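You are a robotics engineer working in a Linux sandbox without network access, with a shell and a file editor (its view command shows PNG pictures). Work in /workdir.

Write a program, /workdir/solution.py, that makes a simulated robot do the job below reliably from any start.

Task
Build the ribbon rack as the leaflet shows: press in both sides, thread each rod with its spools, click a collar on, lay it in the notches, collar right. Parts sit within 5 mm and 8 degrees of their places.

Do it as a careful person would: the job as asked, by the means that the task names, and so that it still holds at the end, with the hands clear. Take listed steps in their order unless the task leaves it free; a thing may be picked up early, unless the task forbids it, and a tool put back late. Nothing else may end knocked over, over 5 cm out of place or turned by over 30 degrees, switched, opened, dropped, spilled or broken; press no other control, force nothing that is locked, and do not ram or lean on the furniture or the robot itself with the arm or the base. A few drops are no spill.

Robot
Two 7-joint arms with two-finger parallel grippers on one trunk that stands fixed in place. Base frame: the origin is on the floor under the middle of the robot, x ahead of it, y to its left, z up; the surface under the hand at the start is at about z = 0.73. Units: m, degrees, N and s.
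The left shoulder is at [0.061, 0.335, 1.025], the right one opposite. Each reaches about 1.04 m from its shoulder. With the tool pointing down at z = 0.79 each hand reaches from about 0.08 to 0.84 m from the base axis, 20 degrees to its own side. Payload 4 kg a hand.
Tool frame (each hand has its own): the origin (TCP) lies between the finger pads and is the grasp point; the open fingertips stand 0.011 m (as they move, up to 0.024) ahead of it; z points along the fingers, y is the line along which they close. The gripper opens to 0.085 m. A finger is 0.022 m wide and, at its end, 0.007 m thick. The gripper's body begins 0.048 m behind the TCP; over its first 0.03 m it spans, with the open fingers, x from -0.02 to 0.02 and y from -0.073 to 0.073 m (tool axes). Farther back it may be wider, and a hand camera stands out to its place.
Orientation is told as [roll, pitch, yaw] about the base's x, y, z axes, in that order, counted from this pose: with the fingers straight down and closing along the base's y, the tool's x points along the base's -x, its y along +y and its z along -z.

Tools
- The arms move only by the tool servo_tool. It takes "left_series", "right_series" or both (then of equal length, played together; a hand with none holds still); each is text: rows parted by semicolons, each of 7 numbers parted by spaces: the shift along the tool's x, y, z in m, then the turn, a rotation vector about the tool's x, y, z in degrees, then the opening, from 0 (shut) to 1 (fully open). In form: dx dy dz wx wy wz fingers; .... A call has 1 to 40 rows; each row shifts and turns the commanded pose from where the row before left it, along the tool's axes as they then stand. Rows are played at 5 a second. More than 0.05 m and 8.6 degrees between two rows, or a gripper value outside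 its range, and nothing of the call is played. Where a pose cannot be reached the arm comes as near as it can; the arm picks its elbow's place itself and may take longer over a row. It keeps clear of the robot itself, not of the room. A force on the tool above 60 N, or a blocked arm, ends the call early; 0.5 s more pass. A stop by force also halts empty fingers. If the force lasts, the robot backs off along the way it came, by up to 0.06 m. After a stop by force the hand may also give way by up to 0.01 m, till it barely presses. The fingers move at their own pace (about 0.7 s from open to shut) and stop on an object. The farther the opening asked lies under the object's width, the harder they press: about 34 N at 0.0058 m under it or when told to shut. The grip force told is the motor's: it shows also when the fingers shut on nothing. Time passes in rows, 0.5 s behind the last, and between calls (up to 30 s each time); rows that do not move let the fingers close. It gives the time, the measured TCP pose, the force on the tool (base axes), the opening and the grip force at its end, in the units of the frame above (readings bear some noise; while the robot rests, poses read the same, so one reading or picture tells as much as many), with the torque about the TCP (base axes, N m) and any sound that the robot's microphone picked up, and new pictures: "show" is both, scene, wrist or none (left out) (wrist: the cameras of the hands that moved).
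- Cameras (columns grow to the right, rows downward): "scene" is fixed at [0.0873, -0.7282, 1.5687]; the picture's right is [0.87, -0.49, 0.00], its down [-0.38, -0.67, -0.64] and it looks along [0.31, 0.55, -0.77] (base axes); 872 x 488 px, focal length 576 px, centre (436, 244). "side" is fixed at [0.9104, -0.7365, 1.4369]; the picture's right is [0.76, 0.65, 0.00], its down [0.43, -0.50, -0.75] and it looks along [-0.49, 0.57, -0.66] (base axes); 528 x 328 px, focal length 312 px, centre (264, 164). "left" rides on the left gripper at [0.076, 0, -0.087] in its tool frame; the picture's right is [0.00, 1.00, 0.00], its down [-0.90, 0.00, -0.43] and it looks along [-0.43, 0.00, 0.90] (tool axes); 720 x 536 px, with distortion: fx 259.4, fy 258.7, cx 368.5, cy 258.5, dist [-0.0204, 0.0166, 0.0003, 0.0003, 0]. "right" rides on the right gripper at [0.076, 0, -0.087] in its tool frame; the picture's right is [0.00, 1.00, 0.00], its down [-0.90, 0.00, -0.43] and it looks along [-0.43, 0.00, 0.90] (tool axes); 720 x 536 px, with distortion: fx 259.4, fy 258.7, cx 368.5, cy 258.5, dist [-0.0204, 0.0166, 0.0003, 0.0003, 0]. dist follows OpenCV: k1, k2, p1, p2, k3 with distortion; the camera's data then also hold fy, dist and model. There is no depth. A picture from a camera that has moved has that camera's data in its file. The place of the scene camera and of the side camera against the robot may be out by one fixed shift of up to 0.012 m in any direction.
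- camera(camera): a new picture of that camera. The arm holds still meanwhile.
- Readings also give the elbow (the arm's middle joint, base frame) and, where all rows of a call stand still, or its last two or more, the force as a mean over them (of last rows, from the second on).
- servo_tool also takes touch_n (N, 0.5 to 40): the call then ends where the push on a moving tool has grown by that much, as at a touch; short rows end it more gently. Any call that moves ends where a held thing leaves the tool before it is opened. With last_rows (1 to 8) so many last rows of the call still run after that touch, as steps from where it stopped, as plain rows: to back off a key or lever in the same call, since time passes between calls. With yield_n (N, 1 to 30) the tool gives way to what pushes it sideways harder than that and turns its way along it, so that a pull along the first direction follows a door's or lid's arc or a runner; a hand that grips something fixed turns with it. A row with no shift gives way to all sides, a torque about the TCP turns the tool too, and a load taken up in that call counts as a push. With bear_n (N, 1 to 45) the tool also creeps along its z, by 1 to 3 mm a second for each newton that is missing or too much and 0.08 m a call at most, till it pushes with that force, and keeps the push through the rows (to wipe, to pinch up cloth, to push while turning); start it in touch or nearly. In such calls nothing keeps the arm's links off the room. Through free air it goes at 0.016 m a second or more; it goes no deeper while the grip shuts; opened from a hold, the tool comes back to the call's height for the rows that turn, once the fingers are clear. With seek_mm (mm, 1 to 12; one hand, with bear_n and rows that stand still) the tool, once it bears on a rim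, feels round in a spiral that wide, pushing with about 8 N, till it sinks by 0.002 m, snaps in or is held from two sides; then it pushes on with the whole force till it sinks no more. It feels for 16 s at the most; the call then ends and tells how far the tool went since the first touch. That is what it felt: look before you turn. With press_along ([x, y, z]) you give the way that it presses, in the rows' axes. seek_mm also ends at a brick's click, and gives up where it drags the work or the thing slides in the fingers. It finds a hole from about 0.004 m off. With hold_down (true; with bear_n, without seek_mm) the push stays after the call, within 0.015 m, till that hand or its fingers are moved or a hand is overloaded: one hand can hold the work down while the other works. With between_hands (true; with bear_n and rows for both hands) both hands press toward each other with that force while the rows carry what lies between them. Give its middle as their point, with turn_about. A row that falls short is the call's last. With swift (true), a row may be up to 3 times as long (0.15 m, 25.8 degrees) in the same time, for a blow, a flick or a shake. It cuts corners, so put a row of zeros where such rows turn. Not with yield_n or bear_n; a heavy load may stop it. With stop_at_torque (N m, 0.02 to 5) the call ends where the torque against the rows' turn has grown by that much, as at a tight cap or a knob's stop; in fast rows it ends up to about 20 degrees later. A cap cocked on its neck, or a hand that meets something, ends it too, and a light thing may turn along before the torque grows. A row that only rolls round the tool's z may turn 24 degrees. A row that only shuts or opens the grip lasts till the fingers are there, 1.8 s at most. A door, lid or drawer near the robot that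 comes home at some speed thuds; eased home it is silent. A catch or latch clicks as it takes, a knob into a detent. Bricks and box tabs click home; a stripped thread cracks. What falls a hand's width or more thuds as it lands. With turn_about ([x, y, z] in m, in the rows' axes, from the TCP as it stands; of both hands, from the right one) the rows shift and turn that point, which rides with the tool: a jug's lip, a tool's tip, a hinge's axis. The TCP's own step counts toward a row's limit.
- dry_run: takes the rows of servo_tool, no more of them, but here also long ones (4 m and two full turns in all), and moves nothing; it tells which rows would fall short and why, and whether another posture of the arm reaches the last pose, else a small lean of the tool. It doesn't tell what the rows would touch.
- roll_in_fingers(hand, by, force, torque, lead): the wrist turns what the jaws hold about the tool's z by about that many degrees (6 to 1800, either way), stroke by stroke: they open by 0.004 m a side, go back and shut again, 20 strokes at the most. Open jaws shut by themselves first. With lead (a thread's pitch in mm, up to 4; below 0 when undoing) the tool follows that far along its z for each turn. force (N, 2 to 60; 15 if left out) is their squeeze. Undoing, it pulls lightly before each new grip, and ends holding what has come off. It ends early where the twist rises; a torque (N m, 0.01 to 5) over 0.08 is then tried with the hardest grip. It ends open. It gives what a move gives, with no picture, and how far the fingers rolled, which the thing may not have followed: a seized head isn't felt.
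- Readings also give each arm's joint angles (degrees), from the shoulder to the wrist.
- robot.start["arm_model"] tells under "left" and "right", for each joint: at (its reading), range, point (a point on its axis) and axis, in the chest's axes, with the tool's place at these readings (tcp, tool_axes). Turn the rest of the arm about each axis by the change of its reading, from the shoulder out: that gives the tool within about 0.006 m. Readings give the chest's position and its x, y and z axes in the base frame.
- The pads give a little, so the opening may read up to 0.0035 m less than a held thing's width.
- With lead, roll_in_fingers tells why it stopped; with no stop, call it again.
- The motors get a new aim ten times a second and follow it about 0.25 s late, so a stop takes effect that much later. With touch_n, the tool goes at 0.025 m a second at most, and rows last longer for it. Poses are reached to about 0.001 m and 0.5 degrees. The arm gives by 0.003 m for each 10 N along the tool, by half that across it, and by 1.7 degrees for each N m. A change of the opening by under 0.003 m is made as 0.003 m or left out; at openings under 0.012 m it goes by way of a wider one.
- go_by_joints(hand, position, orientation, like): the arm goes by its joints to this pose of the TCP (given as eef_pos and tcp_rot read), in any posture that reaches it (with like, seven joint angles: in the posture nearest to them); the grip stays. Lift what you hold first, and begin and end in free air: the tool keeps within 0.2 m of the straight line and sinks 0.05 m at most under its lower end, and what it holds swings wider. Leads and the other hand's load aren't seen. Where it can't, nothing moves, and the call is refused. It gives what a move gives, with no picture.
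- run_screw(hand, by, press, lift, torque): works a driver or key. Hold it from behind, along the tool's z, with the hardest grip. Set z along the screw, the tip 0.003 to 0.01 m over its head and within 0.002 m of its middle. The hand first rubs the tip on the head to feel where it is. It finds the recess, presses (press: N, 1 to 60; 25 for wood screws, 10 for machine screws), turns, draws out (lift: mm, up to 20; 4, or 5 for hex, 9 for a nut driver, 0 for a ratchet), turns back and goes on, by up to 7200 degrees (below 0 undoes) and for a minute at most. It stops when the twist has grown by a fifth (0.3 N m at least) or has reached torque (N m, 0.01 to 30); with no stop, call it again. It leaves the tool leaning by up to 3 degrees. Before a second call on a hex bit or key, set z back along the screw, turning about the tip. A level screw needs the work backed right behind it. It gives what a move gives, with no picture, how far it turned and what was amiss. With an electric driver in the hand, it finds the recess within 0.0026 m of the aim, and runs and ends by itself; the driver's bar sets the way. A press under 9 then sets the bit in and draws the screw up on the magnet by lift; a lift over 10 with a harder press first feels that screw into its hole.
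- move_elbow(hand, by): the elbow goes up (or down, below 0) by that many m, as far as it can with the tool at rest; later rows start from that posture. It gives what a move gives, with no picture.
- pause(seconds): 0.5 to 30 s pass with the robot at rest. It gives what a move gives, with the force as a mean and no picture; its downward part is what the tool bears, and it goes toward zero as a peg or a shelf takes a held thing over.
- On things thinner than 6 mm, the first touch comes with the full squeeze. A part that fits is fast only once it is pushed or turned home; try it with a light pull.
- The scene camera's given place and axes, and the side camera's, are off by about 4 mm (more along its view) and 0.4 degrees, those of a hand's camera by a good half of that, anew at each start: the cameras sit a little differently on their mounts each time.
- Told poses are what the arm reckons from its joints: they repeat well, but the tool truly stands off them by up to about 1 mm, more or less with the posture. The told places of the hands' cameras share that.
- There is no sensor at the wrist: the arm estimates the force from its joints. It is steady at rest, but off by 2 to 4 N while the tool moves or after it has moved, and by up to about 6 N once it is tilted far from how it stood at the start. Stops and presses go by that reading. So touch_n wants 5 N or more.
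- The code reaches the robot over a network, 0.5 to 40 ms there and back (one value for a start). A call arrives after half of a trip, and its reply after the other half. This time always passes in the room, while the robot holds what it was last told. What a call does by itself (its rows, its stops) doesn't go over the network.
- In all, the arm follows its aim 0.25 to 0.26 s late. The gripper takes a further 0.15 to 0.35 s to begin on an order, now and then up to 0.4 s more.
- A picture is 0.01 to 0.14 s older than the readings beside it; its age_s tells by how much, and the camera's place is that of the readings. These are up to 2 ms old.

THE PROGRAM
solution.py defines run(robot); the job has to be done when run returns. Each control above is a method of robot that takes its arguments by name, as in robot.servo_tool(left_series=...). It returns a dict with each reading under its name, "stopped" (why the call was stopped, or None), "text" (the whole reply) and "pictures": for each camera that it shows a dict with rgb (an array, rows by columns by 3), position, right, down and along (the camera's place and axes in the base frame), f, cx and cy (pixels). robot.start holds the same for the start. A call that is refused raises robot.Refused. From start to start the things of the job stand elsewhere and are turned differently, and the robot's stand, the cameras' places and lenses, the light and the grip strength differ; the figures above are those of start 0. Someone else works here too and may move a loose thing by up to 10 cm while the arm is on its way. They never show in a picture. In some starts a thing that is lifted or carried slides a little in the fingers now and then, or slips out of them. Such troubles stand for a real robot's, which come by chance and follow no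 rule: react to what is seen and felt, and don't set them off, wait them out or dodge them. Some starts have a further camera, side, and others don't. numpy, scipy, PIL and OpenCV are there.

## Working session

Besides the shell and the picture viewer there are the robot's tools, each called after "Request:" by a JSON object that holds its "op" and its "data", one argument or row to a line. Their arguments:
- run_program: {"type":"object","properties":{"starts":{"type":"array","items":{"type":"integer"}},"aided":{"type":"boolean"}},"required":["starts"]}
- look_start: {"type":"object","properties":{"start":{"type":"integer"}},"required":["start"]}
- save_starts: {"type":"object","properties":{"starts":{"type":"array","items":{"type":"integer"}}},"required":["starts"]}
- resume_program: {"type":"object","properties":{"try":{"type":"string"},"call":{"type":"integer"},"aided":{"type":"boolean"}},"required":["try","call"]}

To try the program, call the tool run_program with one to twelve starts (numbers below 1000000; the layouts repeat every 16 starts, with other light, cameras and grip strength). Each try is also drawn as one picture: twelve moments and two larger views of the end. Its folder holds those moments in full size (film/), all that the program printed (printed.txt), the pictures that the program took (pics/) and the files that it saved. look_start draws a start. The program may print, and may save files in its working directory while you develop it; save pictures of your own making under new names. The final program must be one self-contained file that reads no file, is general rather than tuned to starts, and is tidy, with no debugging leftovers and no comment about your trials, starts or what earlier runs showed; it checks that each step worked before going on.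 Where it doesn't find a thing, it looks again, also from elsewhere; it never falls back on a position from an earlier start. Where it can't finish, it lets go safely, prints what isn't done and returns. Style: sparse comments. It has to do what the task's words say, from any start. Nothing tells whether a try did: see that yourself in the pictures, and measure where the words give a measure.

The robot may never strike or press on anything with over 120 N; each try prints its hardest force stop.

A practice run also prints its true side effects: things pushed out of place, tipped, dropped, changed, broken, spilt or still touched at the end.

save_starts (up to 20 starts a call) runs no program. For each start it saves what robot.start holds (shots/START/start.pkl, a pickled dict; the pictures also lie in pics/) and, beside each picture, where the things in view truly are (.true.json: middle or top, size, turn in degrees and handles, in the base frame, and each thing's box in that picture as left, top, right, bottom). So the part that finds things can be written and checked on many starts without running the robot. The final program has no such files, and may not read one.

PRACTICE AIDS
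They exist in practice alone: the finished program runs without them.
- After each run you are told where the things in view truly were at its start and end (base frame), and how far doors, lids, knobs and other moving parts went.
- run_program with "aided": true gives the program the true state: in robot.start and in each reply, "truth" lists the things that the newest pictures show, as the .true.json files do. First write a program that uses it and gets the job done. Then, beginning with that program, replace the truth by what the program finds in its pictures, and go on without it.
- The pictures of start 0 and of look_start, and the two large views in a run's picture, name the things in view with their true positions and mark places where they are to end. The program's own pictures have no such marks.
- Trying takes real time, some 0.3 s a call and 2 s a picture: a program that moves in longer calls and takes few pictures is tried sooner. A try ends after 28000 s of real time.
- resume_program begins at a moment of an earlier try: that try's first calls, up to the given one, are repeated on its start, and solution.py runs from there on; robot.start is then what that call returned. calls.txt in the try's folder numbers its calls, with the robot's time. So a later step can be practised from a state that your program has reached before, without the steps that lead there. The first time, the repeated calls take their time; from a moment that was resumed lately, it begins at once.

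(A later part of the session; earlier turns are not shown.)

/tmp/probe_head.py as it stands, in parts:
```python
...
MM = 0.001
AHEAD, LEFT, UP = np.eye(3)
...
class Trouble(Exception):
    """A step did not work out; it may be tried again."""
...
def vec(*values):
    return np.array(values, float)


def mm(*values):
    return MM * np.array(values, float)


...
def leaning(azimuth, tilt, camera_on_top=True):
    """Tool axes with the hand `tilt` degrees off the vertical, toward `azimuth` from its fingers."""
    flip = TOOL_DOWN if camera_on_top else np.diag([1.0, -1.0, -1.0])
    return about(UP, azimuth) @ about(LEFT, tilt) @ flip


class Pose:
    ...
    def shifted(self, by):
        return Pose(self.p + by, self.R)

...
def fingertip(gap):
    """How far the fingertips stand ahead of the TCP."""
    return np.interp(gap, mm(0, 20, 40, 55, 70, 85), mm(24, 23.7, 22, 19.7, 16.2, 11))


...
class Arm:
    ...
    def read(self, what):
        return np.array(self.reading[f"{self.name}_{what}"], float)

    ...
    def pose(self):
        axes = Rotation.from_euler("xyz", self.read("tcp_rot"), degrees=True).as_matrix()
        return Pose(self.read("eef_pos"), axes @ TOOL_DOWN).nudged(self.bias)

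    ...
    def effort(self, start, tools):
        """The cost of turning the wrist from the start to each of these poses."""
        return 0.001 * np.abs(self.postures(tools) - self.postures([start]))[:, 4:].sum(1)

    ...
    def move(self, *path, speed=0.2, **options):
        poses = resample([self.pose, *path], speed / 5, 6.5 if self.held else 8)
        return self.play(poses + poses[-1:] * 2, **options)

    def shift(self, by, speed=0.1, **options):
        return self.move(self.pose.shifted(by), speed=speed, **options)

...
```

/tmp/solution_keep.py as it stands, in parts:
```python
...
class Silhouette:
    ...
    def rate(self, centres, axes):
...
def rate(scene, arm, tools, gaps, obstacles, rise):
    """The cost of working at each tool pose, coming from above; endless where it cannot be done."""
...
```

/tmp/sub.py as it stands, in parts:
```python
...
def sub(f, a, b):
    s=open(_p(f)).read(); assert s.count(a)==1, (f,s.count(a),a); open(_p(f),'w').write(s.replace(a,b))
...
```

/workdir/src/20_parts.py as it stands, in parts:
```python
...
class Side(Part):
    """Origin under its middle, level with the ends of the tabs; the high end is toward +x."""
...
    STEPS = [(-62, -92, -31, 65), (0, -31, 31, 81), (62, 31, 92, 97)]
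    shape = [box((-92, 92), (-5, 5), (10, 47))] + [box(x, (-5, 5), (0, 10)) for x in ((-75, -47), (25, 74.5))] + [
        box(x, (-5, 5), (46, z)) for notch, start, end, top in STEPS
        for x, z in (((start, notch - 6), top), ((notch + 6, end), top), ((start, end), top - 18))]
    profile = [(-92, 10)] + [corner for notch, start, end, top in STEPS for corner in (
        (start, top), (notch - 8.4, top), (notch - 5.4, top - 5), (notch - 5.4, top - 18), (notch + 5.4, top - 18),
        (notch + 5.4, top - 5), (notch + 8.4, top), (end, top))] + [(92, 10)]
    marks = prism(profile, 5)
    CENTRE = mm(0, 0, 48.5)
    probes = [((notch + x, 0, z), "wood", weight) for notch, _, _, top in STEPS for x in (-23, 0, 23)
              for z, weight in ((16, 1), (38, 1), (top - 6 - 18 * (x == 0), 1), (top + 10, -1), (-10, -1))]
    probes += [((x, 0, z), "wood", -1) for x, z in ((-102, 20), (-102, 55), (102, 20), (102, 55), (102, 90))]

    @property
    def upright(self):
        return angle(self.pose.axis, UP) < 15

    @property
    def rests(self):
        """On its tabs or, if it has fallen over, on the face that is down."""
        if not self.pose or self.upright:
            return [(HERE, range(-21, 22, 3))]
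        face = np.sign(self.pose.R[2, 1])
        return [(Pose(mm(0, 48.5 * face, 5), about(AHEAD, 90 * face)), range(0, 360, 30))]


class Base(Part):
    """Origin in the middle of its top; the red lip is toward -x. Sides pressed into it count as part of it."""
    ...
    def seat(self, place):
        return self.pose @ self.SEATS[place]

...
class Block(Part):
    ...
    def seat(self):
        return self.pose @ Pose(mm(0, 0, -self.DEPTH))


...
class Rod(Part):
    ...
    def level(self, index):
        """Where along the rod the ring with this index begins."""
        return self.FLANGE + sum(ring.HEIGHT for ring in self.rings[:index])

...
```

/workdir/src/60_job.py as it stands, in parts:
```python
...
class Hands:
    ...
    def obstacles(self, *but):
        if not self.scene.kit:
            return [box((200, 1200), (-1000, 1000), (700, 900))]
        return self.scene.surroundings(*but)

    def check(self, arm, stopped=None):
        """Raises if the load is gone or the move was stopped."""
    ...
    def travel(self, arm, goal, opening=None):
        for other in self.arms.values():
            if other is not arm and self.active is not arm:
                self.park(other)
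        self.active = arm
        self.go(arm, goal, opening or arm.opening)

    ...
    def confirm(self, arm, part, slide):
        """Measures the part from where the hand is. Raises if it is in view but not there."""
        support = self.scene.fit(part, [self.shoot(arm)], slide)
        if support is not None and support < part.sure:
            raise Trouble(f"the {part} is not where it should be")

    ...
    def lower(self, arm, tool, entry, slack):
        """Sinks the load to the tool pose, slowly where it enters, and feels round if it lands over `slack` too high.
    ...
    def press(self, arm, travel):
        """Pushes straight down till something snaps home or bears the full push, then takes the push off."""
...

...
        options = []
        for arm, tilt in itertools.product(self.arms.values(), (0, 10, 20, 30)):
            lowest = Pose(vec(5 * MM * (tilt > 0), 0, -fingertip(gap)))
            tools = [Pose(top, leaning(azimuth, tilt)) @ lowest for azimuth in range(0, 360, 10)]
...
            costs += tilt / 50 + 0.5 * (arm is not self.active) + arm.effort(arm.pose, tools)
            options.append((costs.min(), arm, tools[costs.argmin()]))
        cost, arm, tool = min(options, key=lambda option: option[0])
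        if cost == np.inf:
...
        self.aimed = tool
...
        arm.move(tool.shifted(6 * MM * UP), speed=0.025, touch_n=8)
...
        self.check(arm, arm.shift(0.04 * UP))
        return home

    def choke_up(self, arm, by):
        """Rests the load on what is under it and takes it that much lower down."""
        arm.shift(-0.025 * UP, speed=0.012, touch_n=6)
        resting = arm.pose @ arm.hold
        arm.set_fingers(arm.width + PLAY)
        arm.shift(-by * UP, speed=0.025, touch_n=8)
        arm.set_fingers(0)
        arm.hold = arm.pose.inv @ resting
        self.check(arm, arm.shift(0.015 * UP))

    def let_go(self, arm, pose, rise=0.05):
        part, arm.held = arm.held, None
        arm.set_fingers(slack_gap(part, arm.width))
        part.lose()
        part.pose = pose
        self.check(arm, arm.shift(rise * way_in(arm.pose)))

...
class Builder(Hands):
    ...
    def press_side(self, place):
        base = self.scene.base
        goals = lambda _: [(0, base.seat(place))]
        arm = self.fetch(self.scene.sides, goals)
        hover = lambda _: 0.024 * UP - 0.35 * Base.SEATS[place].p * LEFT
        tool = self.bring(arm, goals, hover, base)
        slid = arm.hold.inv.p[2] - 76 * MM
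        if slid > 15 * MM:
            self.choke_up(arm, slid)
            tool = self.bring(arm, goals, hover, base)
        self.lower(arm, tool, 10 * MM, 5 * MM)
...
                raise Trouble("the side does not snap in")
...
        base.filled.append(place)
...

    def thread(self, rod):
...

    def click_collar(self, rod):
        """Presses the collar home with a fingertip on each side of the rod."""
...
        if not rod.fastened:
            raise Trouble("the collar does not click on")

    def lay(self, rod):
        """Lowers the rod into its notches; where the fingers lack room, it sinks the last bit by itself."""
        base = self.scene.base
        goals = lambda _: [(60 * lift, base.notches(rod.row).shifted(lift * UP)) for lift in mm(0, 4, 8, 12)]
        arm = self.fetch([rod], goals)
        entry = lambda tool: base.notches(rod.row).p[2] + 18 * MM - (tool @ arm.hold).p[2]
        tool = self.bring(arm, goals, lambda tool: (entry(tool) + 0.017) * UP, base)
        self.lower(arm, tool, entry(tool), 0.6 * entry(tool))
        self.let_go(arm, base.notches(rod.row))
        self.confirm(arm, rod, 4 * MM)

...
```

Request:
{"op": "resume_program", "data": {
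  "try": "050_start154",
  "call": 221
}}

```text
start 154: the program ran to its end; ended at 396 s after 2 calls; force stops 0; side effects: rr spool01 is still touched; rr spool12 is still touched; picture: runs/051_start154/film.png
truly, at the start (base frame, m): spool rod middle [0.419, -0.015, 0.815], turned -90.0 degrees; red ribbon spool middle [0.491, -0.385, 0.75], turned 152.0 degrees; gold ribbon spool middle [0.514, 0.205, 0.75], turned -90.0 degrees; green ribbon spool middle [0.562, -0.568, 0.75], turned 75.0 degrees; white ribbon spool middle [0.663, 0.129, 0.75], turned 143.0 degrees; spool rod middle [0.519, -0.014, 0.815], turned -94.0 degrees; blue ribbon spool middle [0.431, 0.109, 0.75], turned -179.0 degrees; white ribbon spool middle [0.459, -0.507, 0.75], turned -78.0 degrees; pink ribbon spool middle [0.409, 0.276, 0.75], turned 160.0 degrees; red ribbon spool middle [0.625, 0.287, 0.75], turned -81.0 degrees; spool rod middle [0.513, -0.041, 0.751], turned 70.0 degrees; green ribbon spool middle [0.514, 0.12, 0.75], turned -90.0 degrees; pink ribbon spool middle [0.419, -0.4, 0.75], turned -90.0 degrees; gold ribbon spool middle [0.704, -0.427, 0.75], turned 86.0 degrees; blue ribbon spool middle [0.577, -0.396, 0.75], turned 145.0 degrees; stepped rack side middle [0.529, -0.275, 0.787], turned -90.0 degrees
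truly, at the end (base frame, m): spool rod middle [0.419, -0.014, 0.864], turned -90.0 degrees; red ribbon spool middle [0.491, -0.385, 0.75], turned 152.0 degrees; gold ribbon spool middle [0.419, -0.015, 0.874], turned -90.0 degrees; green ribbon spool middle [0.419, -0.014, 0.828], turned 142.0 degrees; white ribbon spool middle [0.663, 0.129, 0.75], turned 143.0 degrees; spool rod middle [0.519, -0.014, 0.815], turned -94.0 degrees; blue ribbon spool middle [0.431, 0.109, 0.75], turned -179.0 degrees; white ribbon spool middle [0.459, -0.507, 0.75], turned -78.0 degrees; pink ribbon spool middle [0.419, -0.015, 0.852], turned 179.0 degrees; red ribbon spool middle [0.625, 0.287, 0.75], turned -81.0 degrees; spool rod middle [0.619, -0.015, 0.815], turned -74.0 degrees; green ribbon spool middle [0.514, 0.12, 0.75], turned -90.0 degrees; pink ribbon spool middle [0.419, -0.4, 0.75], turned -90.0 degrees; gold ribbon spool middle [0.704, -0.427, 0.75], turned 86.0 degrees; blue ribbon spool middle [0.419, -0.015, 0.895], turned -146.0 degrees; stepped rack side middle [0.53, -0.088, 0.795], turned -90.0 degrees
time_s: 396.4
right_eef_pos: [0.4224, -0.024, 0.8678]
right_tcp_rot: [0.3, -60.4, 113.6]
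right_contact_force: [-0.7, -0.6, -4.4]
right_mean force: [-0.71, -0.63, -4.31]
right_ft_torque: [0.42, 0.49, -0.35]
right_finger_gap: 0.0495
right_finger_force: 37.9
right_joint angles: [3.8, 50.2, -5.1, 100.8, -58.5, 69.0, -31.2]
right_elbow: [0.383, -0.314, 1.294]
right joints allow a turn about the tool's z of: [150.0, -310.0]
chest position: [0.0, -0.0, 1.0249]
```

Request:
{"op": "resume_program", "data": {
  "try": "050_start154",
  "call": 223
}}

```text
start 154: the program ran to its end; ended at 398 s after 2 calls; force stops 0; side effects: rr rod0 on the floor; rr spool01 on the floor; rr spool02 on the floor; rr spool12 on the floor; rr spool23 on the floor; picture: runs/052_start154/film.png
truly, at the start (base frame, m): spool rod middle [0.419, -0.015, 0.815], turned -90.0 degrees; red ribbon spool middle [0.491, -0.385, 0.75], turned 152.0 degrees; gold ribbon spool middle [0.514, 0.205, 0.75], turned -90.0 degrees; green ribbon spool middle [0.562, -0.568, 0.75], turned 75.0 degrees; white ribbon spool middle [0.663, 0.129, 0.75], turned 143.0 degrees; spool rod middle [0.519, -0.014, 0.815], turned -94.0 degrees; blue ribbon spool middle [0.431, 0.109, 0.75], turned -179.0 degrees; white ribbon spool middle [0.459, -0.507, 0.75], turned -78.0 degrees; pink ribbon spool middle [0.409, 0.276, 0.75], turned 160.0 degrees; red ribbon spool middle [0.625, 0.287, 0.75], turned -81.0 degrees; spool rod middle [0.513, -0.041, 0.751], turned 70.0 degrees; green ribbon spool middle [0.514, 0.12, 0.75], turned -90.0 degrees; pink ribbon spool middle [0.419, -0.4, 0.75], turned -90.0 degrees; gold ribbon spool middle [0.704, -0.427, 0.75], turned 86.0 degrees; blue ribbon spool middle [0.577, -0.396, 0.75], turned 145.0 degrees; stepped rack side middle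 [0.529, -0.275, 0.787], turned -90.0 degrees
truly, at the end (base frame, m): spool rod middle [0.207, -0.065, 0.135], turned -98.0 degrees; red ribbon spool middle [0.491, -0.385, 0.75], turned 152.0 degrees; gold ribbon spool middle [1.078, 1.778, 0.421], turned 49.0 degrees; green ribbon spool middle [0.183, -0.05, 0.148], turned -115.0 degrees; white ribbon spool middle [0.663, 0.129, 0.75], turned 143.0 degrees; spool rod middle [0.519, -0.014, 0.815], turned -94.0 degrees; blue ribbon spool middle [0.424, 0.122, 0.75], turned 145.0 degrees; white ribbon spool middle [0.459, -0.507, 0.75], turned -78.0 degrees; pink ribbon spool middle [0.226, -0.07, 0.154], turned 167.0 degrees; red ribbon spool middle [0.625, 0.287, 0.75], turned -81.0 degrees; spool rod middle [0.619, -0.015, 0.815], turned -74.0 degrees; green ribbon spool middle [0.514, 0.12, 0.75], turned -90.0 degrees; pink ribbon spool middle [0.419, -0.4, 0.75], turned -90.0 degrees; gold ribbon spool middle [0.704, -0.427, 0.75], turned 86.0 degrees; blue ribbon spool middle [0.803, 0.941, 0.054], turned 52.0 degrees; stepped rack side middle [0.531, -0.089, 0.795], turned -90.0 degrees
time_s: 397.7
right_eef_pos: [0.4387, -0.0359, 0.8691]
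right_tcp_rot: [-23.1, -54.3, 140.8]
right_contact_force: [-1.3, 0.2, -0.7]
right_ft_torque: [0.0, 0.14, -0.22]
right_finger_gap: 0.0
right_finger_force: 20.9
right_joint angles: [2.2, 49.3, -6.4, 98.9, -55.3, 67.5, -19.2]
right_elbow: [0.378, -0.3231, 1.3001]
right joints allow a turn about the tool's z of: [160.0, -290.0]
chest position: [0.0, -0.0, 1.0249]
heard: pop, thud, thud, thud, thud
stopped in row 4 (right hand): the held thing left the tool; the commanded pose is now the measured one
```

```bash
cd /workdir; cat /tmp/sub.py; python3 - <<'EOF'
exec(open('/tmp/sub.py').read())
sub(60,'''        self.lower(arm, tool, 10 * MM, 5 * MM)
        if not self.press(arm, 0.034):
            raise Trouble("the side does not snap in")
        self.scene.sides.remove(arm.held)
        base.filled.append(place)
        self.let_go(arm, None)
        self.confirm(arm, base, 3 * MM)
''','''        self.lower(arm, tool, 10 * MM, 5 * MM)
        side, home = arm.held, self.press(arm, 6 * MM)
        self.let_go(arm, base.seat(place))
        if not home:
            self.confirm(arm, side, 3 * MM)
            if not self.push_home(side, side.pose @ Side.PUSH_POINT, 0):
                raise Trouble("the side does not snap in")
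        self.scene.sides.remove(side)
        base.filled.append(place)
        self.confirm(self.active, base, 3 * MM)
''')
old=open('src/60_job.py').read()
a=old.index('    def click_collar'); b=old.index('    def lay(self')
sub(60,old[a:b],'''    def click_collar(self, rod):
        """Presses the collar home with a fingertip on each side of the rod."""
        rod.fastened = self.push_home(rod, rod.pose @ mm(0, 0, rod.level(len(rod.rings))), 15 * MM)
        if not rod.fastened:
            raise Trouble("the collar does not click on")

''')
sub(60,'''    def choke_up(self''','''    def push_home(self, part, top, gap):
        """Presses on that point of the part with the fingertips. Returns whether it went home."""
        options = []
        for arm, tilt in itertools.product(self.arms.values(), (0, 10, 20, 30)):
            lowest = Pose(vec(5 * MM * (tilt > 0), 0, -fingertip(gap)))
            tools = [Pose(top, leaning(azimuth, tilt)) @ lowest for azimuth in range(0, 360, 10)]
            costs = rate(self.scene, arm, tools, [gap], self.scene.obstacles(part), 0.04)
            costs += tilt / 50 + 0.5 * (arm is not self.active) + arm.effort(arm.pose, tools)
            options.append((costs.min(), arm, tools[costs.argmin()]))
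        cost, arm, tool = min(options, key=lambda option: option[0])
        if cost == np.inf:
            raise Trouble(f"the {part} is out of reach")
        self.aimed = tool
        self.travel(arm, tool.shifted(0.035 * UP), max(gap, MM))
        arm.move(tool.shifted(6 * MM * UP), speed=0.025, touch_n=8)
        home = self.press(arm, arm.pose.p[2] - tool.p[2] + 5 * MM) and arm.pose.p[2] - tool.p[2] < 5 * MM
        self.check(arm, arm.shift(0.04 * UP))
        return home

    def choke_up(self''')
sub(20,'''    HIGH_STEP = 61.5
''','''    HIGH_STEP, PUSH_POINT = 61.5, mm(-19, 0, 81)
''')
EOF
cat > dev/try_side.py <<'EOF'

def run(robot):
    b = Builder(robot)
    for place in Base.SEATS:
        try: b.press_side(place)
        except Trouble as t: print(place, t)
    print(b.scene.base.filled)
EOF
python3 dev/resume.py 049_start150 28 dev/try_side.py
```

```text
import glob as _g
def _p(f): return _g.glob('/workdir/src/%02d*.py'%int(f))[0]
def sub(f, a, b):
    s=open(_p(f)).read(); assert s.count(a)==1, (f,s.count(a),a); open(_p(f),'w').write(s.replace(a,b))
def between(f,a,b):
    s=open(_p(f)).read(); i=s.index(a); return s[i:s.index(b,i)] if b else s[i:]
2376 solution.py
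call 130
```

```bash
cd /workdir && ls && wc -l src/*.py && cat dev/try_side.py && cat src/60_job.py
```

```text
__pycache__
dev
lib0.py
mk.sh
mont.py
pics
runs
shots
solution.py
src
start0
v
   240 src/00_head.py
   169 src/10_arm.py
   320 src/20_parts.py
   359 src/30_vision.py
   334 src/40_scene.py
   244 src/50_plan.py
   553 src/60_job.py
  2219 total

def run(robot):
    b = Builder(robot)
    for place in Base.SEATS:
        try: b.press_side(place)
        except Trouble as t: print(place, t)
    print(b.scene.base.filled)


# ---------------------------------------------------------------- looking, taking and placing

CLEAR_HEIGHT = 1.03

# Where the cameras go and what they look at, in mm from the foot of the base.
LEAFLET_VIEW = (-20, -90, 330), (160, -110, 30)
VIEWS = {"right": [((70, -260, 330), (-10, -300, 0)), ((-150, -230, 330), (-20, -220, 0)),
                   ((-190, 60, 300), (0, 130, 20)), ((30, -20, 320), (0, 160, 20))],
         "left": [((-170, 220, 310), (0, 200, 20)), ((-40, 390, 320), (0, 330, 0)), ((10, 340, 310), (0, 120, 20)),
                  ((130, 170, 350), (20, 160, 20))]}
ROUND_VIEWS = [(-120, 0, 270), (-40, 90, 280), (0, 0, 290), (80, 0, 300), (-40, -90, 280)]


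class Hands:
    def __init__(self, robot):
        self.robot, self.scene = robot, Scene()
        self.arms = {name: Arm(robot, name) for name in ("left", "right")}
        self.active = self.aimed = self.handled = None
        self.random = np.random.default_rng(0)

    @property
    def holder(self):
        return next((arm for arm in self.arms.values() if arm.held), None)

    def obstacles(self, *but):
        if not self.scene.kit:
            return [box((200, 1200), (-1000, 1000), (700, 900))]
        return self.scene.surroundings(*but)

    def check(self, arm, stopped=None):
        """Raises if the load is gone or the move was stopped."""
        if arm.held and arm.gap < arm.width - 6 * MM:
            part, arm.held = arm.held, None
            part.pose = arm.pose @ arm.hold
            part.lose()
            raise Trouble(f"the {part} slipped out of the fingers")
        if arm.held:
            arm.held.pose = arm.pose @ arm.hold
        if stopped:
            raise Trouble(f"the {arm.name} arm was stopped")

    def park(self, arm):
        aside = np.copysign(0.3, arm.shoulder[1])
        self.go(arm, Pose(arm.shoulder + [0.4, aside, -0.02], leaning(180, 5)), arm.opening)

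    def travel(self, arm, goal, opening=None):
        for other in self.arms.values():
            if other is not arm and self.active is not arm:
                self.park(other)
        self.active = arm
        self.go(arm, goal, opening or arm.opening)

    def go(self, arm, goal, opening):
        if arm.is_contorted or not self.follow_route(arm, goal, opening):
            self.unwind(arm, goal)
            self.follow_route(arm, goal, opening)
        if norm(arm.pose.p - goal.p) > 0.01:
            raise OutOfReach(f"the {arm.name} arm fell short")

    def follow_route(self, arm, goal, opening):
        """Goes by the first route that the arm can keep to. Returns whether there is one."""
        beads, obstacles = arm.beads() if arm.held else arm.beads(opening), self.obstacles(arm.held)
        for bulge in (0, 0.6, 1.1):
            path = route(arm, goal, bulge, beads, obstacles)
            if opening != arm.opening and path[0].p[2] > arm.pose.p[2] + 5 * MM:
                self.check(arm, arm.move(path[0]))
            arm.opening = opening
            if arm.reaches(path):
                self.check(arm, arm.move(*path, speed=0.1 if arm.held else 0.2))
                return True
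        return False

    def unwind(self, arm, goal):
        """Rises clear of the kit and swings into the plain posture, over the goal if it can."""
        raised = lambda pose: arm.drawn_in(pose.shifted(max(CLEAR_HEIGHT - pose.p[2], 0) * UP))
        self.check(arm, arm.move(arm.pose.shifted(0.03 * UP), raised(arm.pose), speed=0.1))
        ahead = Pose([*arm.shoulder[:2] + 0.45 * unit(arm.pose.p - arm.shoulder)[:2], CLEAR_HEIGHT], leaning(180, 0))
        for pose in (raised(goal), arm.pose, ahead, ahead @ spun(UP, 90), ahead @ spun(UP, -90)):
            if arm.pose.p[2] > CLEAR_HEIGHT - 0.08 and arm.strain([pose])[0] < 1 and not arm.swing_to(pose):
                break
        self.check(arm)

    def shoot(self, arm):
        shot = Shot(self.robot.camera(camera=arm.name)["pictures"][arm.name], arm)
        arm.bias += arm.pose.twist_to(shot.tool)
        return shot

    def view(self, arm, eye, target, stray=0.0):
        eye = eye + stray * self.random.uniform(-1, 1, 3) * [1, 1, 0.4]
        with contextlib.suppress(OutOfReach):
            self.travel(arm, viewpoint(arm, eye, target, self.obstacles()), FULL_GAP)
        return self.shoot(arm)

    def tour(self, stray):
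        arms = sorted(self.arms.values(), key=lambda arm: arm is not self.active)
        return [self.view(arm, *self.scene.kit @ mm(*view), stray) for arm in arms for view in VIEWS[arm.name]]

    def look_round(self, place, stray):
        """Pictures of a place on the mat from above and from four sides."""
        place = self.scene.kit.local(place) * [1, 1, 0] + stray * self.random.uniform(-1, 1, 3) * [1, 1, 0]
        arm = self.arms["left" if (self.scene.kit @ place)[1] > 0 else "right"]
        return [self.view(arm, *self.scene.kit @ (place + mm(eye, (0, 0, 20))), stray / 3) for eye in ROUND_VIEWS]

    def confirm(self, arm, part, slide):
        """Measures the part from where the hand is. Raises if it is in view but not there."""
        support = self.scene.fit(part, [self.shoot(arm)], slide)
        if support is not None and support < part.sure:
            raise Trouble(f"the {part} is not where it should be")

    def plan(self, part, goals):
        plans = [plan_grasp(self.scene, arm, part, goals) for arm in self.arms.values()]
        return cheapest(plan._replace(cost=plan.cost + 0.15 * (plan.arm is not self.active)) for plan in plans)

    def plan_from(self, part, pose, goals):
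        true_pose, part.pose = part.pose, pose
        plan = self.plan(part, goals)
        part.pose = true_pose
        return plan

    def plan_carry(self, part, goals):
        """A plan to the goals or, if they are awkward to reach from here, to a spot from which they are not."""
        plan = self.plan(part, goals)._replace(direct=True)
        if plan.cost > (4.2 if not isinstance(part, Rod) else 6 if part.fastened else 2.8):
            spots = free_spots(self.scene, part, 30 if isinstance(part, Side) else 6)
            spots = [(cost + self.plan_from(part, pose, goals).cost / 2, pose) for cost, pose in spots]
            plan = cheapest([plan, self.plan(part, spots)])
        in_the_way = self.scene.is_on_base(part) and not isinstance(part, Rod)
        return plan._replace(cost=plan.cost + 1.5 * self.scene.is_pinned(part) - 5 * in_the_way)

    def take(self, plan):
        """Picks the part up and lifts it clear. Returns the arm that holds it."""
        arm, part, tool, width, opening = plan.arm, plan.part, plan.tool, plan.width, plan.opening
        if not arm:
            raise Trouble("there is no room to take the next part")
        self.aimed, grasp = tool, part.pose.local(tool.p)
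        self.travel(arm, tool.shifted(0.06 * way_in(tool)), max(opening, 0.05))
        self.confirm(arm, part, 6 * MM)
        tool = Pose([*(part.pose @ grasp)[:2], tool.p[2]], tool.R)
        arm.opening = opening
        self.check(arm, arm.move(*(tool.shifted(back * way_in(tool)) for back in (0.06, 0.03)), speed=0.05))
        if arm.move(tool, speed=0.025, touch_n=9) and norm(arm.pose.p - tool.p) < 3 * MM:
            arm.shift(2.5 * MM * UP)
        if norm(arm.pose.p - tool.p) < 5 * MM:
            arm.set_fingers(width - 8 * MM if isinstance(part, Spool) else 0)
        if not width - 4 * MM < arm.gap < width + 2.5 * MM:
            arm.set_fingers(opening)
            arm.shift(0.06 * way_in(tool))
            raise Trouble(f"the {part} was missed")
        arm.held, arm.width, self.handled = part, width, part
        arm.hold = arm.pose.inv @ part.pose
        if isinstance(part, Ring) and arm.hold.axis[2] > 0:
            arm.hold = arm.hold @ spun(AHEAD, 180)
        arm.hold = centred(part, arm.hold, grasp)
        self.check(arm, arm.move(*way_out(arm, self.scene.obstacles(part), 0.05), speed=0.06))
        return arm

    def push_free(self, parts):
        """Pushes one of these parts to where it can be taken, if there is such a place."""
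        options = [(*plan_push(self.scene, arm, part, slide), arm, part, slide)
                   for part in parts for slide in slides(self.scene, part) for arm in self.arms.values()]
        for cost, tool, arm, part, slide in sorted(options, key=lambda option: option[0] - 10 * norm(option[-1])):
            there = part.pose.shifted(slide)
            if cost < np.inf and self.plan_from(part, there, [(0, there)]).arm:
                self.aimed = tool
                self.travel(arm, tool.shifted(0.05 * UP), MM)
                if not arm.move(tool, speed=0.025, touch_n=8):
                    arm.shift(slide, speed=0.025, touch_n=12)
                    part.pose = part.pose.shifted(arm.pose.p - tool.p)
                arm.move(arm.pose.shifted(-0.05 * slide), arm.pose.shifted(0.05 * UP - 0.05 * slide), speed=0.05)
                raise Trouble(f"the {part} had to be pushed free")

    def fetch(self, parts, goals):
        """Returns the arm that holds one of these parts, taking the handiest if none does.
        `goals` gives for a part the places, as (cost, pose), that it is to be brought to."""
        if self.holder and self.holder.held not in parts:
            self.put_away(self.holder)
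            raise Trouble("the hand was not free")
        if self.holder:
            return self.holder
        plan = cheapest(self.plan_carry(part, goals(part)) for part in parts)
        if not plan.arm:
            self.push_free(parts)
            near = [ring for ring in self.scene.rings
                    if any(0 < norm(ring.centre - part.centre) < 0.1 for part in parts)]
            plan = cheapest(self.plan(ring, free_spots(self.scene, ring, 6)) for ring in near)
        if not plan.direct:
            self.put(self.take(plan), [(0, plan.goal)])
            plan = cheapest(self.plan(part, goals(part)) for part in ([plan.part] if plan.part in parts else parts))
        return self.take(plan)

    def measure(self, arm, target):
        """Finds afresh how the load sits in the fingers, and where its target stands."""
        shot, part, fits, usual = self.shoot(arm), arm.held, [], 0
        slips = {Rod: mm(0, -11, 11, -22, 22, -33, 33), Side: mm(0, -6, -12, -19)}.get(type(part), [0])
        for pitch, slip, slide in [(0, 0, 3), *itertools.product((0, -15, 15, -35, 35), slips, [16])]:
            part.pose = shot.tool @ PADS @ spun(LEFT, pitch) @ PADS.inv @ arm.hold.advanced(slip)
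            guess = Guess(part, (4, 0.5, 4), (0.3, 4, 0.3), shot.tool.R, (shot.tool @ PADS).p)
            [support], [count] = adjust([guess], [shot], self.scene.parts, slide * MM, (5, 3, 2, 1.5))
            usual = usual or max(count, 1)
            doubt = 0.004 * slide + 0.001 * abs(pitch) + abs(slip) + 0.05 * self.scene.miscoloured(part, [shot])
            fits.append((support * min(count / usual, 1) ** 0.5 - doubt, part.pose))
        support, part.pose = max(fits, key=lambda fit: fit[0])
        if support > 0.3:
            arm.hold = shot.tool.inv @ part.pose
        self.check(arm)
        if support <= 0.3:
            raise Trouble(f"the {part} cannot be made out in the fingers")
        support = self.scene.fit(target, [shot], 3 * MM) if target else None
        if support is not None and support < 0.35 and not isinstance(target, Block):
            raise Trouble(f"the {target} is not where it should be")

    def aim(self, arm, goal):
        """The nearest tool pose that has the load at the goal."""
        now = arm.pose @ arm.hold
        return Pose(goal.p, goal.R if isinstance(arm.held, Side) else swing(now.axis, goal.axis) @ now.R) @ arm.hold.inv

    def bring(self, arm, goals, hover, target=None):
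        """Brings the load to `hover` from one of its goals and lines it up. Returns the tool pose for letting go."""
        part = arm.held
        for _ in range(4):
            _, tool, chosen = plan_release(self.scene, arm, part, arm.pose, arm.hold, arm.width, goals(part))
            if not tool:
                raise Trouble(f"there is no way to put the {part} in its place")
            self.aimed, over = tool, tool.shifted(hover(tool))
            if norm(arm.pose.twist_to(over) * [1, 1, 1, 0.1, 0.1, 0.1]) > 0.03:
                self.travel(arm, over)
            else:
                self.check(arm, arm.move(over, speed=0.1))
            self.measure(arm, target)
            better = self.aim(arm, goals(part)[chosen][1])
            if norm(tool.twist_to(better) * [1, 1, 1, 0.1, 0.1, 0.1]) < 5 * MM:
                return better
        raise Trouble(f"the {part} could not be lined up")

    def lower(self, arm, tool, entry, slack):
        """Sinks the load to the tool pose, slowly where it enters, and feels round if it lands over `slack` too high.
        A landing well below another one counts as entered, since the load may have slid in the fingers."""
        across, depth = unit(tool.R[:, 1] * [1, 1, 0]), min(entry, 18 * MM)
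        cells = sorted(itertools.product(range(-4, 5), range(-2, 3)), key=lambda cell: norm(vec(0.55, 1) * cell))
        cells = cells[:11 if isinstance(arm.held, Rod) else 23]
        misses, landings = list(1.4 * MM * np.array(cells) @ [np.cross(across, UP), across]), []
        start = entry + 5 * MM
        for miss in misses:
            over = lambda height: tool.shifted(miss + height * UP)
            height = arm.pose.p[2] - tool.p[2]
            self.check(arm, arm.move(over(height), over(min(height, start)), speed=0.06))
            if not arm.move(over(max(min(height, start) - 11 * MM, 0)), speed=0.012, touch_n=6):
                arm.shift((tool.p[2] - arm.pose.p[2]) * UP, speed=0.025, touch_n=8)
            self.check(arm)
            landings.append(arm.pose.p[2] - tool.p[2])
            if landings[-1] < slack or entry < 0.03 and landings[-1] < max(landings) - 0.7 * depth:
                return
            if entry < 0.03 and min(landings) < landings[-1] - 0.7 * depth:
                misses.insert(len(landings), misses[np.argmin(landings)])
            start = max(start, landings[-1] + 5 * MM)
            self.check(arm, arm.shift((depth + 3 * MM) * UP))
        raise Trouble(f"the {arm.held} does not go in")

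    def press(self, arm, travel):
        """Pushes straight down till something snaps home or bears the full push, then takes the push off."""
        rest, floor = arm.force, arm.pose.p[2] - travel
        arm.heard, home = "", False
        for _ in range(45):
            push = arm.force - rest
            home = "snap" in arm.heard or push[2] > 51
            if home or arm.pose.p[2] < floor:
                break
            if arm.shift(-2.5 * MM * UP):
                break
        for _ in range(6):
            push = arm.force - rest
            if push[2] < 4:
                break
            arm.shift(0.45 * MM * push[2] * UP)
        return home or "snap" in arm.heard

    def push_home(self, part, top, gap):
        """Presses on that point of the part with the fingertips. Returns whether it went home."""
        options = []
        for arm, tilt in itertools.product(self.arms.values(), (0, 10, 20, 30)):
            lowest = Pose(vec(5 * MM * (tilt > 0), 0, -fingertip(gap)))
            tools = [Pose(top, leaning(azimuth, tilt)) @ lowest for azimuth in range(0, 360, 10)]
            costs = rate(self.scene, arm, tools, [gap], self.scene.obstacles(part), 0.04)
            costs += tilt / 50 + 0.5 * (arm is not self.active) + arm.effort(arm.pose, tools)
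            options.append((costs.min(), arm, tools[costs.argmin()]))
        cost, arm, tool = min(options, key=lambda option: option[0])
        if cost == np.inf:
            raise Trouble(f"the {part} is out of reach")
        self.aimed = tool
        self.travel(arm, tool.shifted(0.035 * UP), max(gap, MM))
        arm.move(tool.shifted(6 * MM * UP), speed=0.025, touch_n=8)
        home = self.press(arm, arm.pose.p[2] - tool.p[2] + 5 * MM) and arm.pose.p[2] - tool.p[2] < 5 * MM
        self.check(arm, arm.shift(0.04 * UP))
        return home

    def choke_up(self, arm, by):
        """Rests the load on what is under it and takes it that much lower down."""
        arm.shift(-0.025 * UP, speed=0.012, touch_n=6)
        resting = arm.pose @ arm.hold
        arm.set_fingers(arm.width + PLAY)
        arm.shift(-by * UP, speed=0.025, touch_n=8)
        arm.set_fingers(0)
        arm.hold = arm.pose.inv @ resting
        self.check(arm, arm.shift(0.015 * UP))

    def let_go(self, arm, pose, rise=0.05):
        part, arm.held = arm.held, None
        arm.set_fingers(slack_gap(part, arm.width))
        part.lose()
        part.pose = pose
        self.check(arm, arm.shift(rise * way_in(arm.pose)))

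    def put(self, arm, spots):
        """Sets the load down at one of the spots."""
        part = arm.held
        self.lower(arm, self.bring(arm, lambda _: spots, lambda tool: 0.018 * UP), 0, 0.02)
        self.let_go(arm, min((spot for _, spot in spots), key=lambda spot: norm(spot.p - part.pose.p)))
        self.confirm(arm, part, 4 * MM)

    def insert(self, arm, holder):
        """Stands the load in a block or between rails."""
        part, depth, surveyed = arm.held, holder.DEPTH * MM, holder.pose
        try:
            tool = self.bring(arm, lambda _: [(0, holder.seat)], lambda tool: (depth + 0.018) * UP, holder)
        finally:
            holder.pose = surveyed
        self.lower(arm, tool, depth, 0.6 * depth)
        self.let_go(arm, holder.seat)
        self.confirm(arm, part, 4 * MM)

    def put_away(self, arm):
        """Frees the hand: stands its load in a holder, or else lays it on the mat."""
        part = arm.held
        for holder in sorted(self.scene.free_holders(part), key=lambda holder: norm(holder.pose.p - arm.pose.p))[:1]:
            with contextlib.suppress(Trouble):
                self.insert(arm, holder)
        if arm.held:
            with contextlib.suppress(Trouble):
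                spots = itertools.product(mm(0, 6, 15, 30), free_spots(self.scene, part, 4))
                self.put(arm, [(cost + 150 * lift, spot.shifted(lift * UP)) for lift, (cost, spot) in spots])
        if arm.held:
            with contextlib.suppress(Trouble):
                spot = free_spots(self.scene, part, 1)[0][1]
                self.travel(arm, arm.pose.shifted(spot @ part.CENTRE - part.centre + 0.1 * UP))
            arm.shift((self.scene.kit.p[2] + 0.02 - arm.pose.p[2]) * UP, speed=0.025, touch_n=6)
            self.let_go(arm, None)


# ---------------------------------------------------------------- the job

class Builder(Hands):
    def __init__(self, robot):
        super().__init__(robot)
        self.doubtful, self.checked, self.setbacks = False, False, 0

    @property
    def stray(self):
        """How far to move off the usual viewpoints."""
        return 0.025 * min(self.setbacks, 3)

    def survey(self):
        self.scene = scene = Scene()
        right, arms = self.arms["right"], list(self.arms.values())
        first = self.view(right, vec(0.55, -0.08, 1.16), vec(0.58, -0.08, 0.75), self.stray)
        calibrate_on_pads(right, [first])
        scene.anchor([first])
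        leaflet = self.view(right, *scene.kit @ mm(*LEAFLET_VIEW), self.stray)
        shots = [first, leaflet] + self.tour(self.stray)
        for arm in arms:
            calibrate_on_pads(arm, [shot for shot in shots if shot.arm is arm])
        scene.calibrate(shots, arms, 15 * MM)
        scene.lay_out()
        scene.read_leaflet(leaflet)
        scene.search(shots)
        scene.calibrate(shots, arms)

    def look_again(self):
        scene, shots = self.scene, self.tour(self.stray)
        scene.review(shots)
        scene.search(shots)
        for part in scene.missing[:3]:
            if not part.pose:
                shots = self.look_round(scene.kit.p if part.last_seen is None else part.last_seen, self.stray)
                for shot in shots:
                    scene.register(shot)
                scene.search(shots)
        if scene.missing:
            raise Trouble("not found: " + ", ".join(map(str, scene.missing)))

    def stand(self, parts):
        """Stands one of these rods or sides in a holder."""
        free = self.scene.free_holders
        goals = lambda part: [(norm(holder.pose.p - part.centre), holder.seat) for holder in free(part)]
        arm = self.fetch(parts, goals)
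        chosen = plan_release(self.scene, arm, arm.held, arm.pose, arm.hold, arm.width, goals(arm.held))[2]
        if chosen is None:
            raise Trouble(f"there is no way to stand the {arm.held} up")
        self.insert(arm, free(arm.held)[chosen])

    def press_side(self, place):
        base = self.scene.base
        goals = lambda _: [(0, base.seat(place))]
        arm = self.fetch(self.scene.sides, goals)
        hover = lambda _: 0.024 * UP - 0.35 * Base.SEATS[place].p * LEFT
        tool = self.bring(arm, goals, hover, base)
        slid = arm.hold.inv.p[2] - 76 * MM
        if slid > 15 * MM:
            self.choke_up(arm, slid)
            tool = self.bring(arm, goals, hover, base)
        self.lower(arm, tool, 10 * MM, 5 * MM)
        side, home = arm.held, self.press(arm, 6 * MM)
        self.let_go(arm, base.seat(place))
        if not home:
            self.confirm(arm, side, 3 * MM)
            if not self.push_home(side, side.pose @ Side.PUSH_POINT, 0):
                raise Trouble("the side does not snap in")
        self.scene.sides.remove(side)
        base.filled.append(place)
        self.confirm(self.active, base, 3 * MM)

    def thread(self, rod):
        scene, index = self.scene, len(rod.rings)
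        rod.pose = scene.block_of(rod).seat
        rings = [ring for ring in scene.rings if ring.colour == scene.rows[rod.row][index]]
        is_spool = isinstance(rings[0], Spool)
        lifts = mm(4, 12, 22, 35) if is_spool else mm(3, 12)
        goals = lambda ring: [(40 * lift, rod.ring_pose(index, ring).advanced(lift)) for lift in lifts]
        arm = self.fetch(rings, goals)
        ring = arm.held
        entry = lambda tool: rod.tip[2] + ring.HEIGHT / 2 * MM - (tool @ arm.hold).p[2]
        aside = lambda tool: -(ring.RADIUS + 30) * MM * unit(tool.R[:, 0] * [1, 1, 0])
        tool = self.bring(arm, goals, lambda tool: (entry(tool) + 0.012) * UP + aside(tool), rod)
        self.lower(arm, tool, entry(tool), 8 * MM if is_spool else entry(tool) - 5 * MM)
        scene.rings.remove(ring)
        rod.rings.append(ring)
        self.let_go(arm, None, rod.tip[2] + 0.035 - arm.pose.p[2])
        self.confirm(arm, rod, 3 * MM)

    def click_collar(self, rod):
        """Presses the collar home with a fingertip on each side of the rod."""
        rod.fastened = self.push_home(rod, rod.pose @ mm(0, 0, rod.level(len(rod.rings))), 15 * MM)
        if not rod.fastened:
            raise Trouble("the collar does not click on")

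    def lay(self, rod):
        """Lowers the rod into its notches; where the fingers lack room, it sinks the last bit by itself."""
        base = self.scene.base
        goals = lambda _: [(60 * lift, base.notches(rod.row).shifted(lift * UP)) for lift in mm(0, 4, 8, 12)]
        arm = self.fetch([rod], goals)
        entry = lambda tool: base.notches(rod.row).p[2] + 18 * MM - (tool @ arm.hold).p[2]
        tool = self.bring(arm, goals, lambda tool: (entry(tool) + 0.017) * UP, base)
        self.lower(arm, tool, entry(tool), 0.6 * entry(tool))
        self.let_go(arm, base.notches(rod.row))
        self.confirm(arm, rod, 4 * MM)

    def inspect(self):
        """Looks the finished rack over."""
        scene, rack = self.scene, self.scene.base.pose
        shots = [self.view(self.active, rack @ mm(*eye), rack @ mm(0, 0, 50), self.stray)
                 for eye in ((-130, -90, 270), (-130, 90, 270), (20, 0, 310))]
        scene.review(shots)
        if scene.missing or not all(scene.is_laid(rod) and scene.shows_colours(rod, shots) for rod in scene.rods):
            raise Trouble("the rack does not look as it should")
        self.checked = True

    def left_to_do(self):
        scene = self.scene
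        tasks = [f"press in the {place} side" for place in Base.SEATS if place not in scene.base.filled]
        for row, name in enumerate(("back", "middle", "front")):
            rod = next((rod for rod in scene.rods if rod.row == row), Rod())
            tasks += [f"thread the {name} rod"] * (len(rod.rings) < 4) + ["click its collar on"] * (not rod.fastened)
            tasks += [f"lay the {name} rod in its notches"] * (not scene.is_laid(rod))
        return tasks or ["look the rack over"]

    def backlog(self):
        scene = self.scene
        standing = sum(bool(scene.block_of(rod)) for rod in scene.rods)
        return len(self.left_to_do()) + len(scene.rings) - standing / 4 if scene.rows else np.inf

    def listen(self):
        """A pop tells that the collar of the rod last in hand has come loose."""
        for arm in self.arms.values():
            if "pop" in arm.heard and isinstance(self.handled, Rod):
                self.handled.fastened = False
            arm.heard = ""

    def step(self):
        """Does the next thing that the state of the kit asks for."""
        scene, load = self.scene, self.holder and self.holder.held
        self.listen()
        if not scene.rows:
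            return self.survey()
        if not load and (self.doubtful or scene.missing):
            self.doubtful = False
            return self.look_again()
        loose = [rod for rod in scene.rods if not rod.fastened and not scene.block_of(rod)]
        loose += [side for side in scene.sides if not side.upright or side is load and self.holder.width > 20 * MM]
        if loose:
            return self.put_away(self.holder) if load else self.stand(loose)
        for place in Base.SEATS:
            if place not in scene.base.filled:
                return self.press_side(place)
        for row in range(3):
            rod = min(scene.rods, key=lambda rod: (rod.row != row, rod.row is not None, rod.pose.p[0]))
            rod.row = row
            if len(rod.rings) < len(scene.rows[row]):
                return self.thread(rod)
            if not rod.fastened:
                return self.click_collar(rod)
            if not scene.is_laid(rod) or load is rod:
                return self.lay(rod)
        return self.inspect()

    def work(self):
        """Returns why the job was given up, or None once it is done."""
        least, failed_holding = np.inf, False
        for _ in range(150):
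            try:
                if failed_holding and self.setbacks > 1:
                    self.put_away(self.holder)
                self.step()
                failed_holding = False
            except Exception as trouble:
                self.doubtful, failed_holding = True, bool(self.holder)
                self.setbacks += 1
                if self.aimed:
                    self.active.shunned.append(self.aimed)
                    self.aimed = None
                if self.setbacks > 9:
                    return str(trouble)
            if self.checked:
                return None
            if self.backlog() < least:
                least, self.setbacks = self.backlog(), 0
        return "there is no headway"

    def withdraw(self):
        for arm in self.arms.values():
            with contextlib.suppress(Trouble, self.robot.Refused):
                if arm.held:
                    self.put_away(arm)
            with contextlib.suppress(Trouble, self.robot.Refused):
                self.park(arm)


def run(robot):
    builder = Builder(robot)
    reason = builder.work()
    builder.withdraw()
    if not builder.checked:
        print(f"Given up ({reason}). Still to do: {', '.join(builder.left_to_do())}.")
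```

Request:
{"op": "resume_program", "data": {
  "try": "049_start150",
  "call": 130
}}

```text
start 150: the program ran to its end; ended at 334 s after 73 calls; force stops 0; side effects: none; picture: runs/053_start150/film.png
truly, at the start (base frame, m): spool rod middle [0.652, 0.13, 0.751], turned -92.0 degrees; red ribbon spool middle [0.664, -0.3, 0.75], turned -90.0 degrees; gold ribbon spool middle [0.664, 0.305, 0.75], turned -90.0 degrees; green ribbon spool middle [0.718, -0.48, 0.75], turned -159.0 degrees; white ribbon spool middle [0.759, 0.22, 0.75], turned -90.0 degrees; spool rod middle [0.669, 0.085, 0.815], turned -90.0 degrees; blue ribbon spool middle [0.579, 0.231, 0.75], turned -66.0 degrees; white ribbon spool middle [0.542, -0.441, 0.75], turned -162.0 degrees; pink ribbon spool middle [0.569, 0.305, 0.75], turned -90.0 degrees; red ribbon spool middle [0.863, 0.249, 0.75], turned -106.0 degrees; spool rod middle [0.777, -0.003, 0.763], turned 0.0 degrees; green ribbon spool middle [0.664, 0.22, 0.75], turned -90.0 degrees; pink ribbon spool middle [0.569, -0.3, 0.75], turned -90.0 degrees; gold ribbon spool middle [0.826, -0.434, 0.75], turned -65.0 degrees; blue ribbon spool middle [0.735, -0.392, 0.75], turned -86.0 degrees; stepped rack side middle [0.679, -0.175, 0.787], turned -90.0 degrees
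truly, at the end (base frame, m): spool rod middle [0.57, 0.086, 0.815], turned -132.0 degrees; red ribbon spool middle [0.664, -0.3, 0.75], turned -90.0 degrees; gold ribbon spool middle [0.664, 0.305, 0.75], turned -90.0 degrees; green ribbon spool middle [0.718, -0.48, 0.75], turned -159.0 degrees; white ribbon spool middle [0.759, 0.22, 0.75], turned -90.0 degrees; spool rod middle [0.669, 0.085, 0.815], turned -90.0 degrees; blue ribbon spool middle [0.579, 0.231, 0.75], turned -66.0 degrees; white ribbon spool middle [0.542, -0.441, 0.75], turned -162.0 degrees; pink ribbon spool middle [0.569, 0.305, 0.75], turned -90.0 degrees; red ribbon spool middle [0.863, 0.249, 0.75], turned -106.0 degrees; spool rod middle [0.769, 0.086, 0.815], turned 17.0 degrees; green ribbon spool middle [0.664, 0.22, 0.75], turned -90.0 degrees; pink ribbon spool middle [0.569, -0.3, 0.75], turned -90.0 degrees; gold ribbon spool middle [0.826, -0.434, 0.75], turned -65.0 degrees; blue ribbon spool middle [0.735, -0.392, 0.75], turned -86.0 degrees; stepped rack side middle [0.68, 0.013, 0.795], turned -90.0 degrees
['left', 'right']
```

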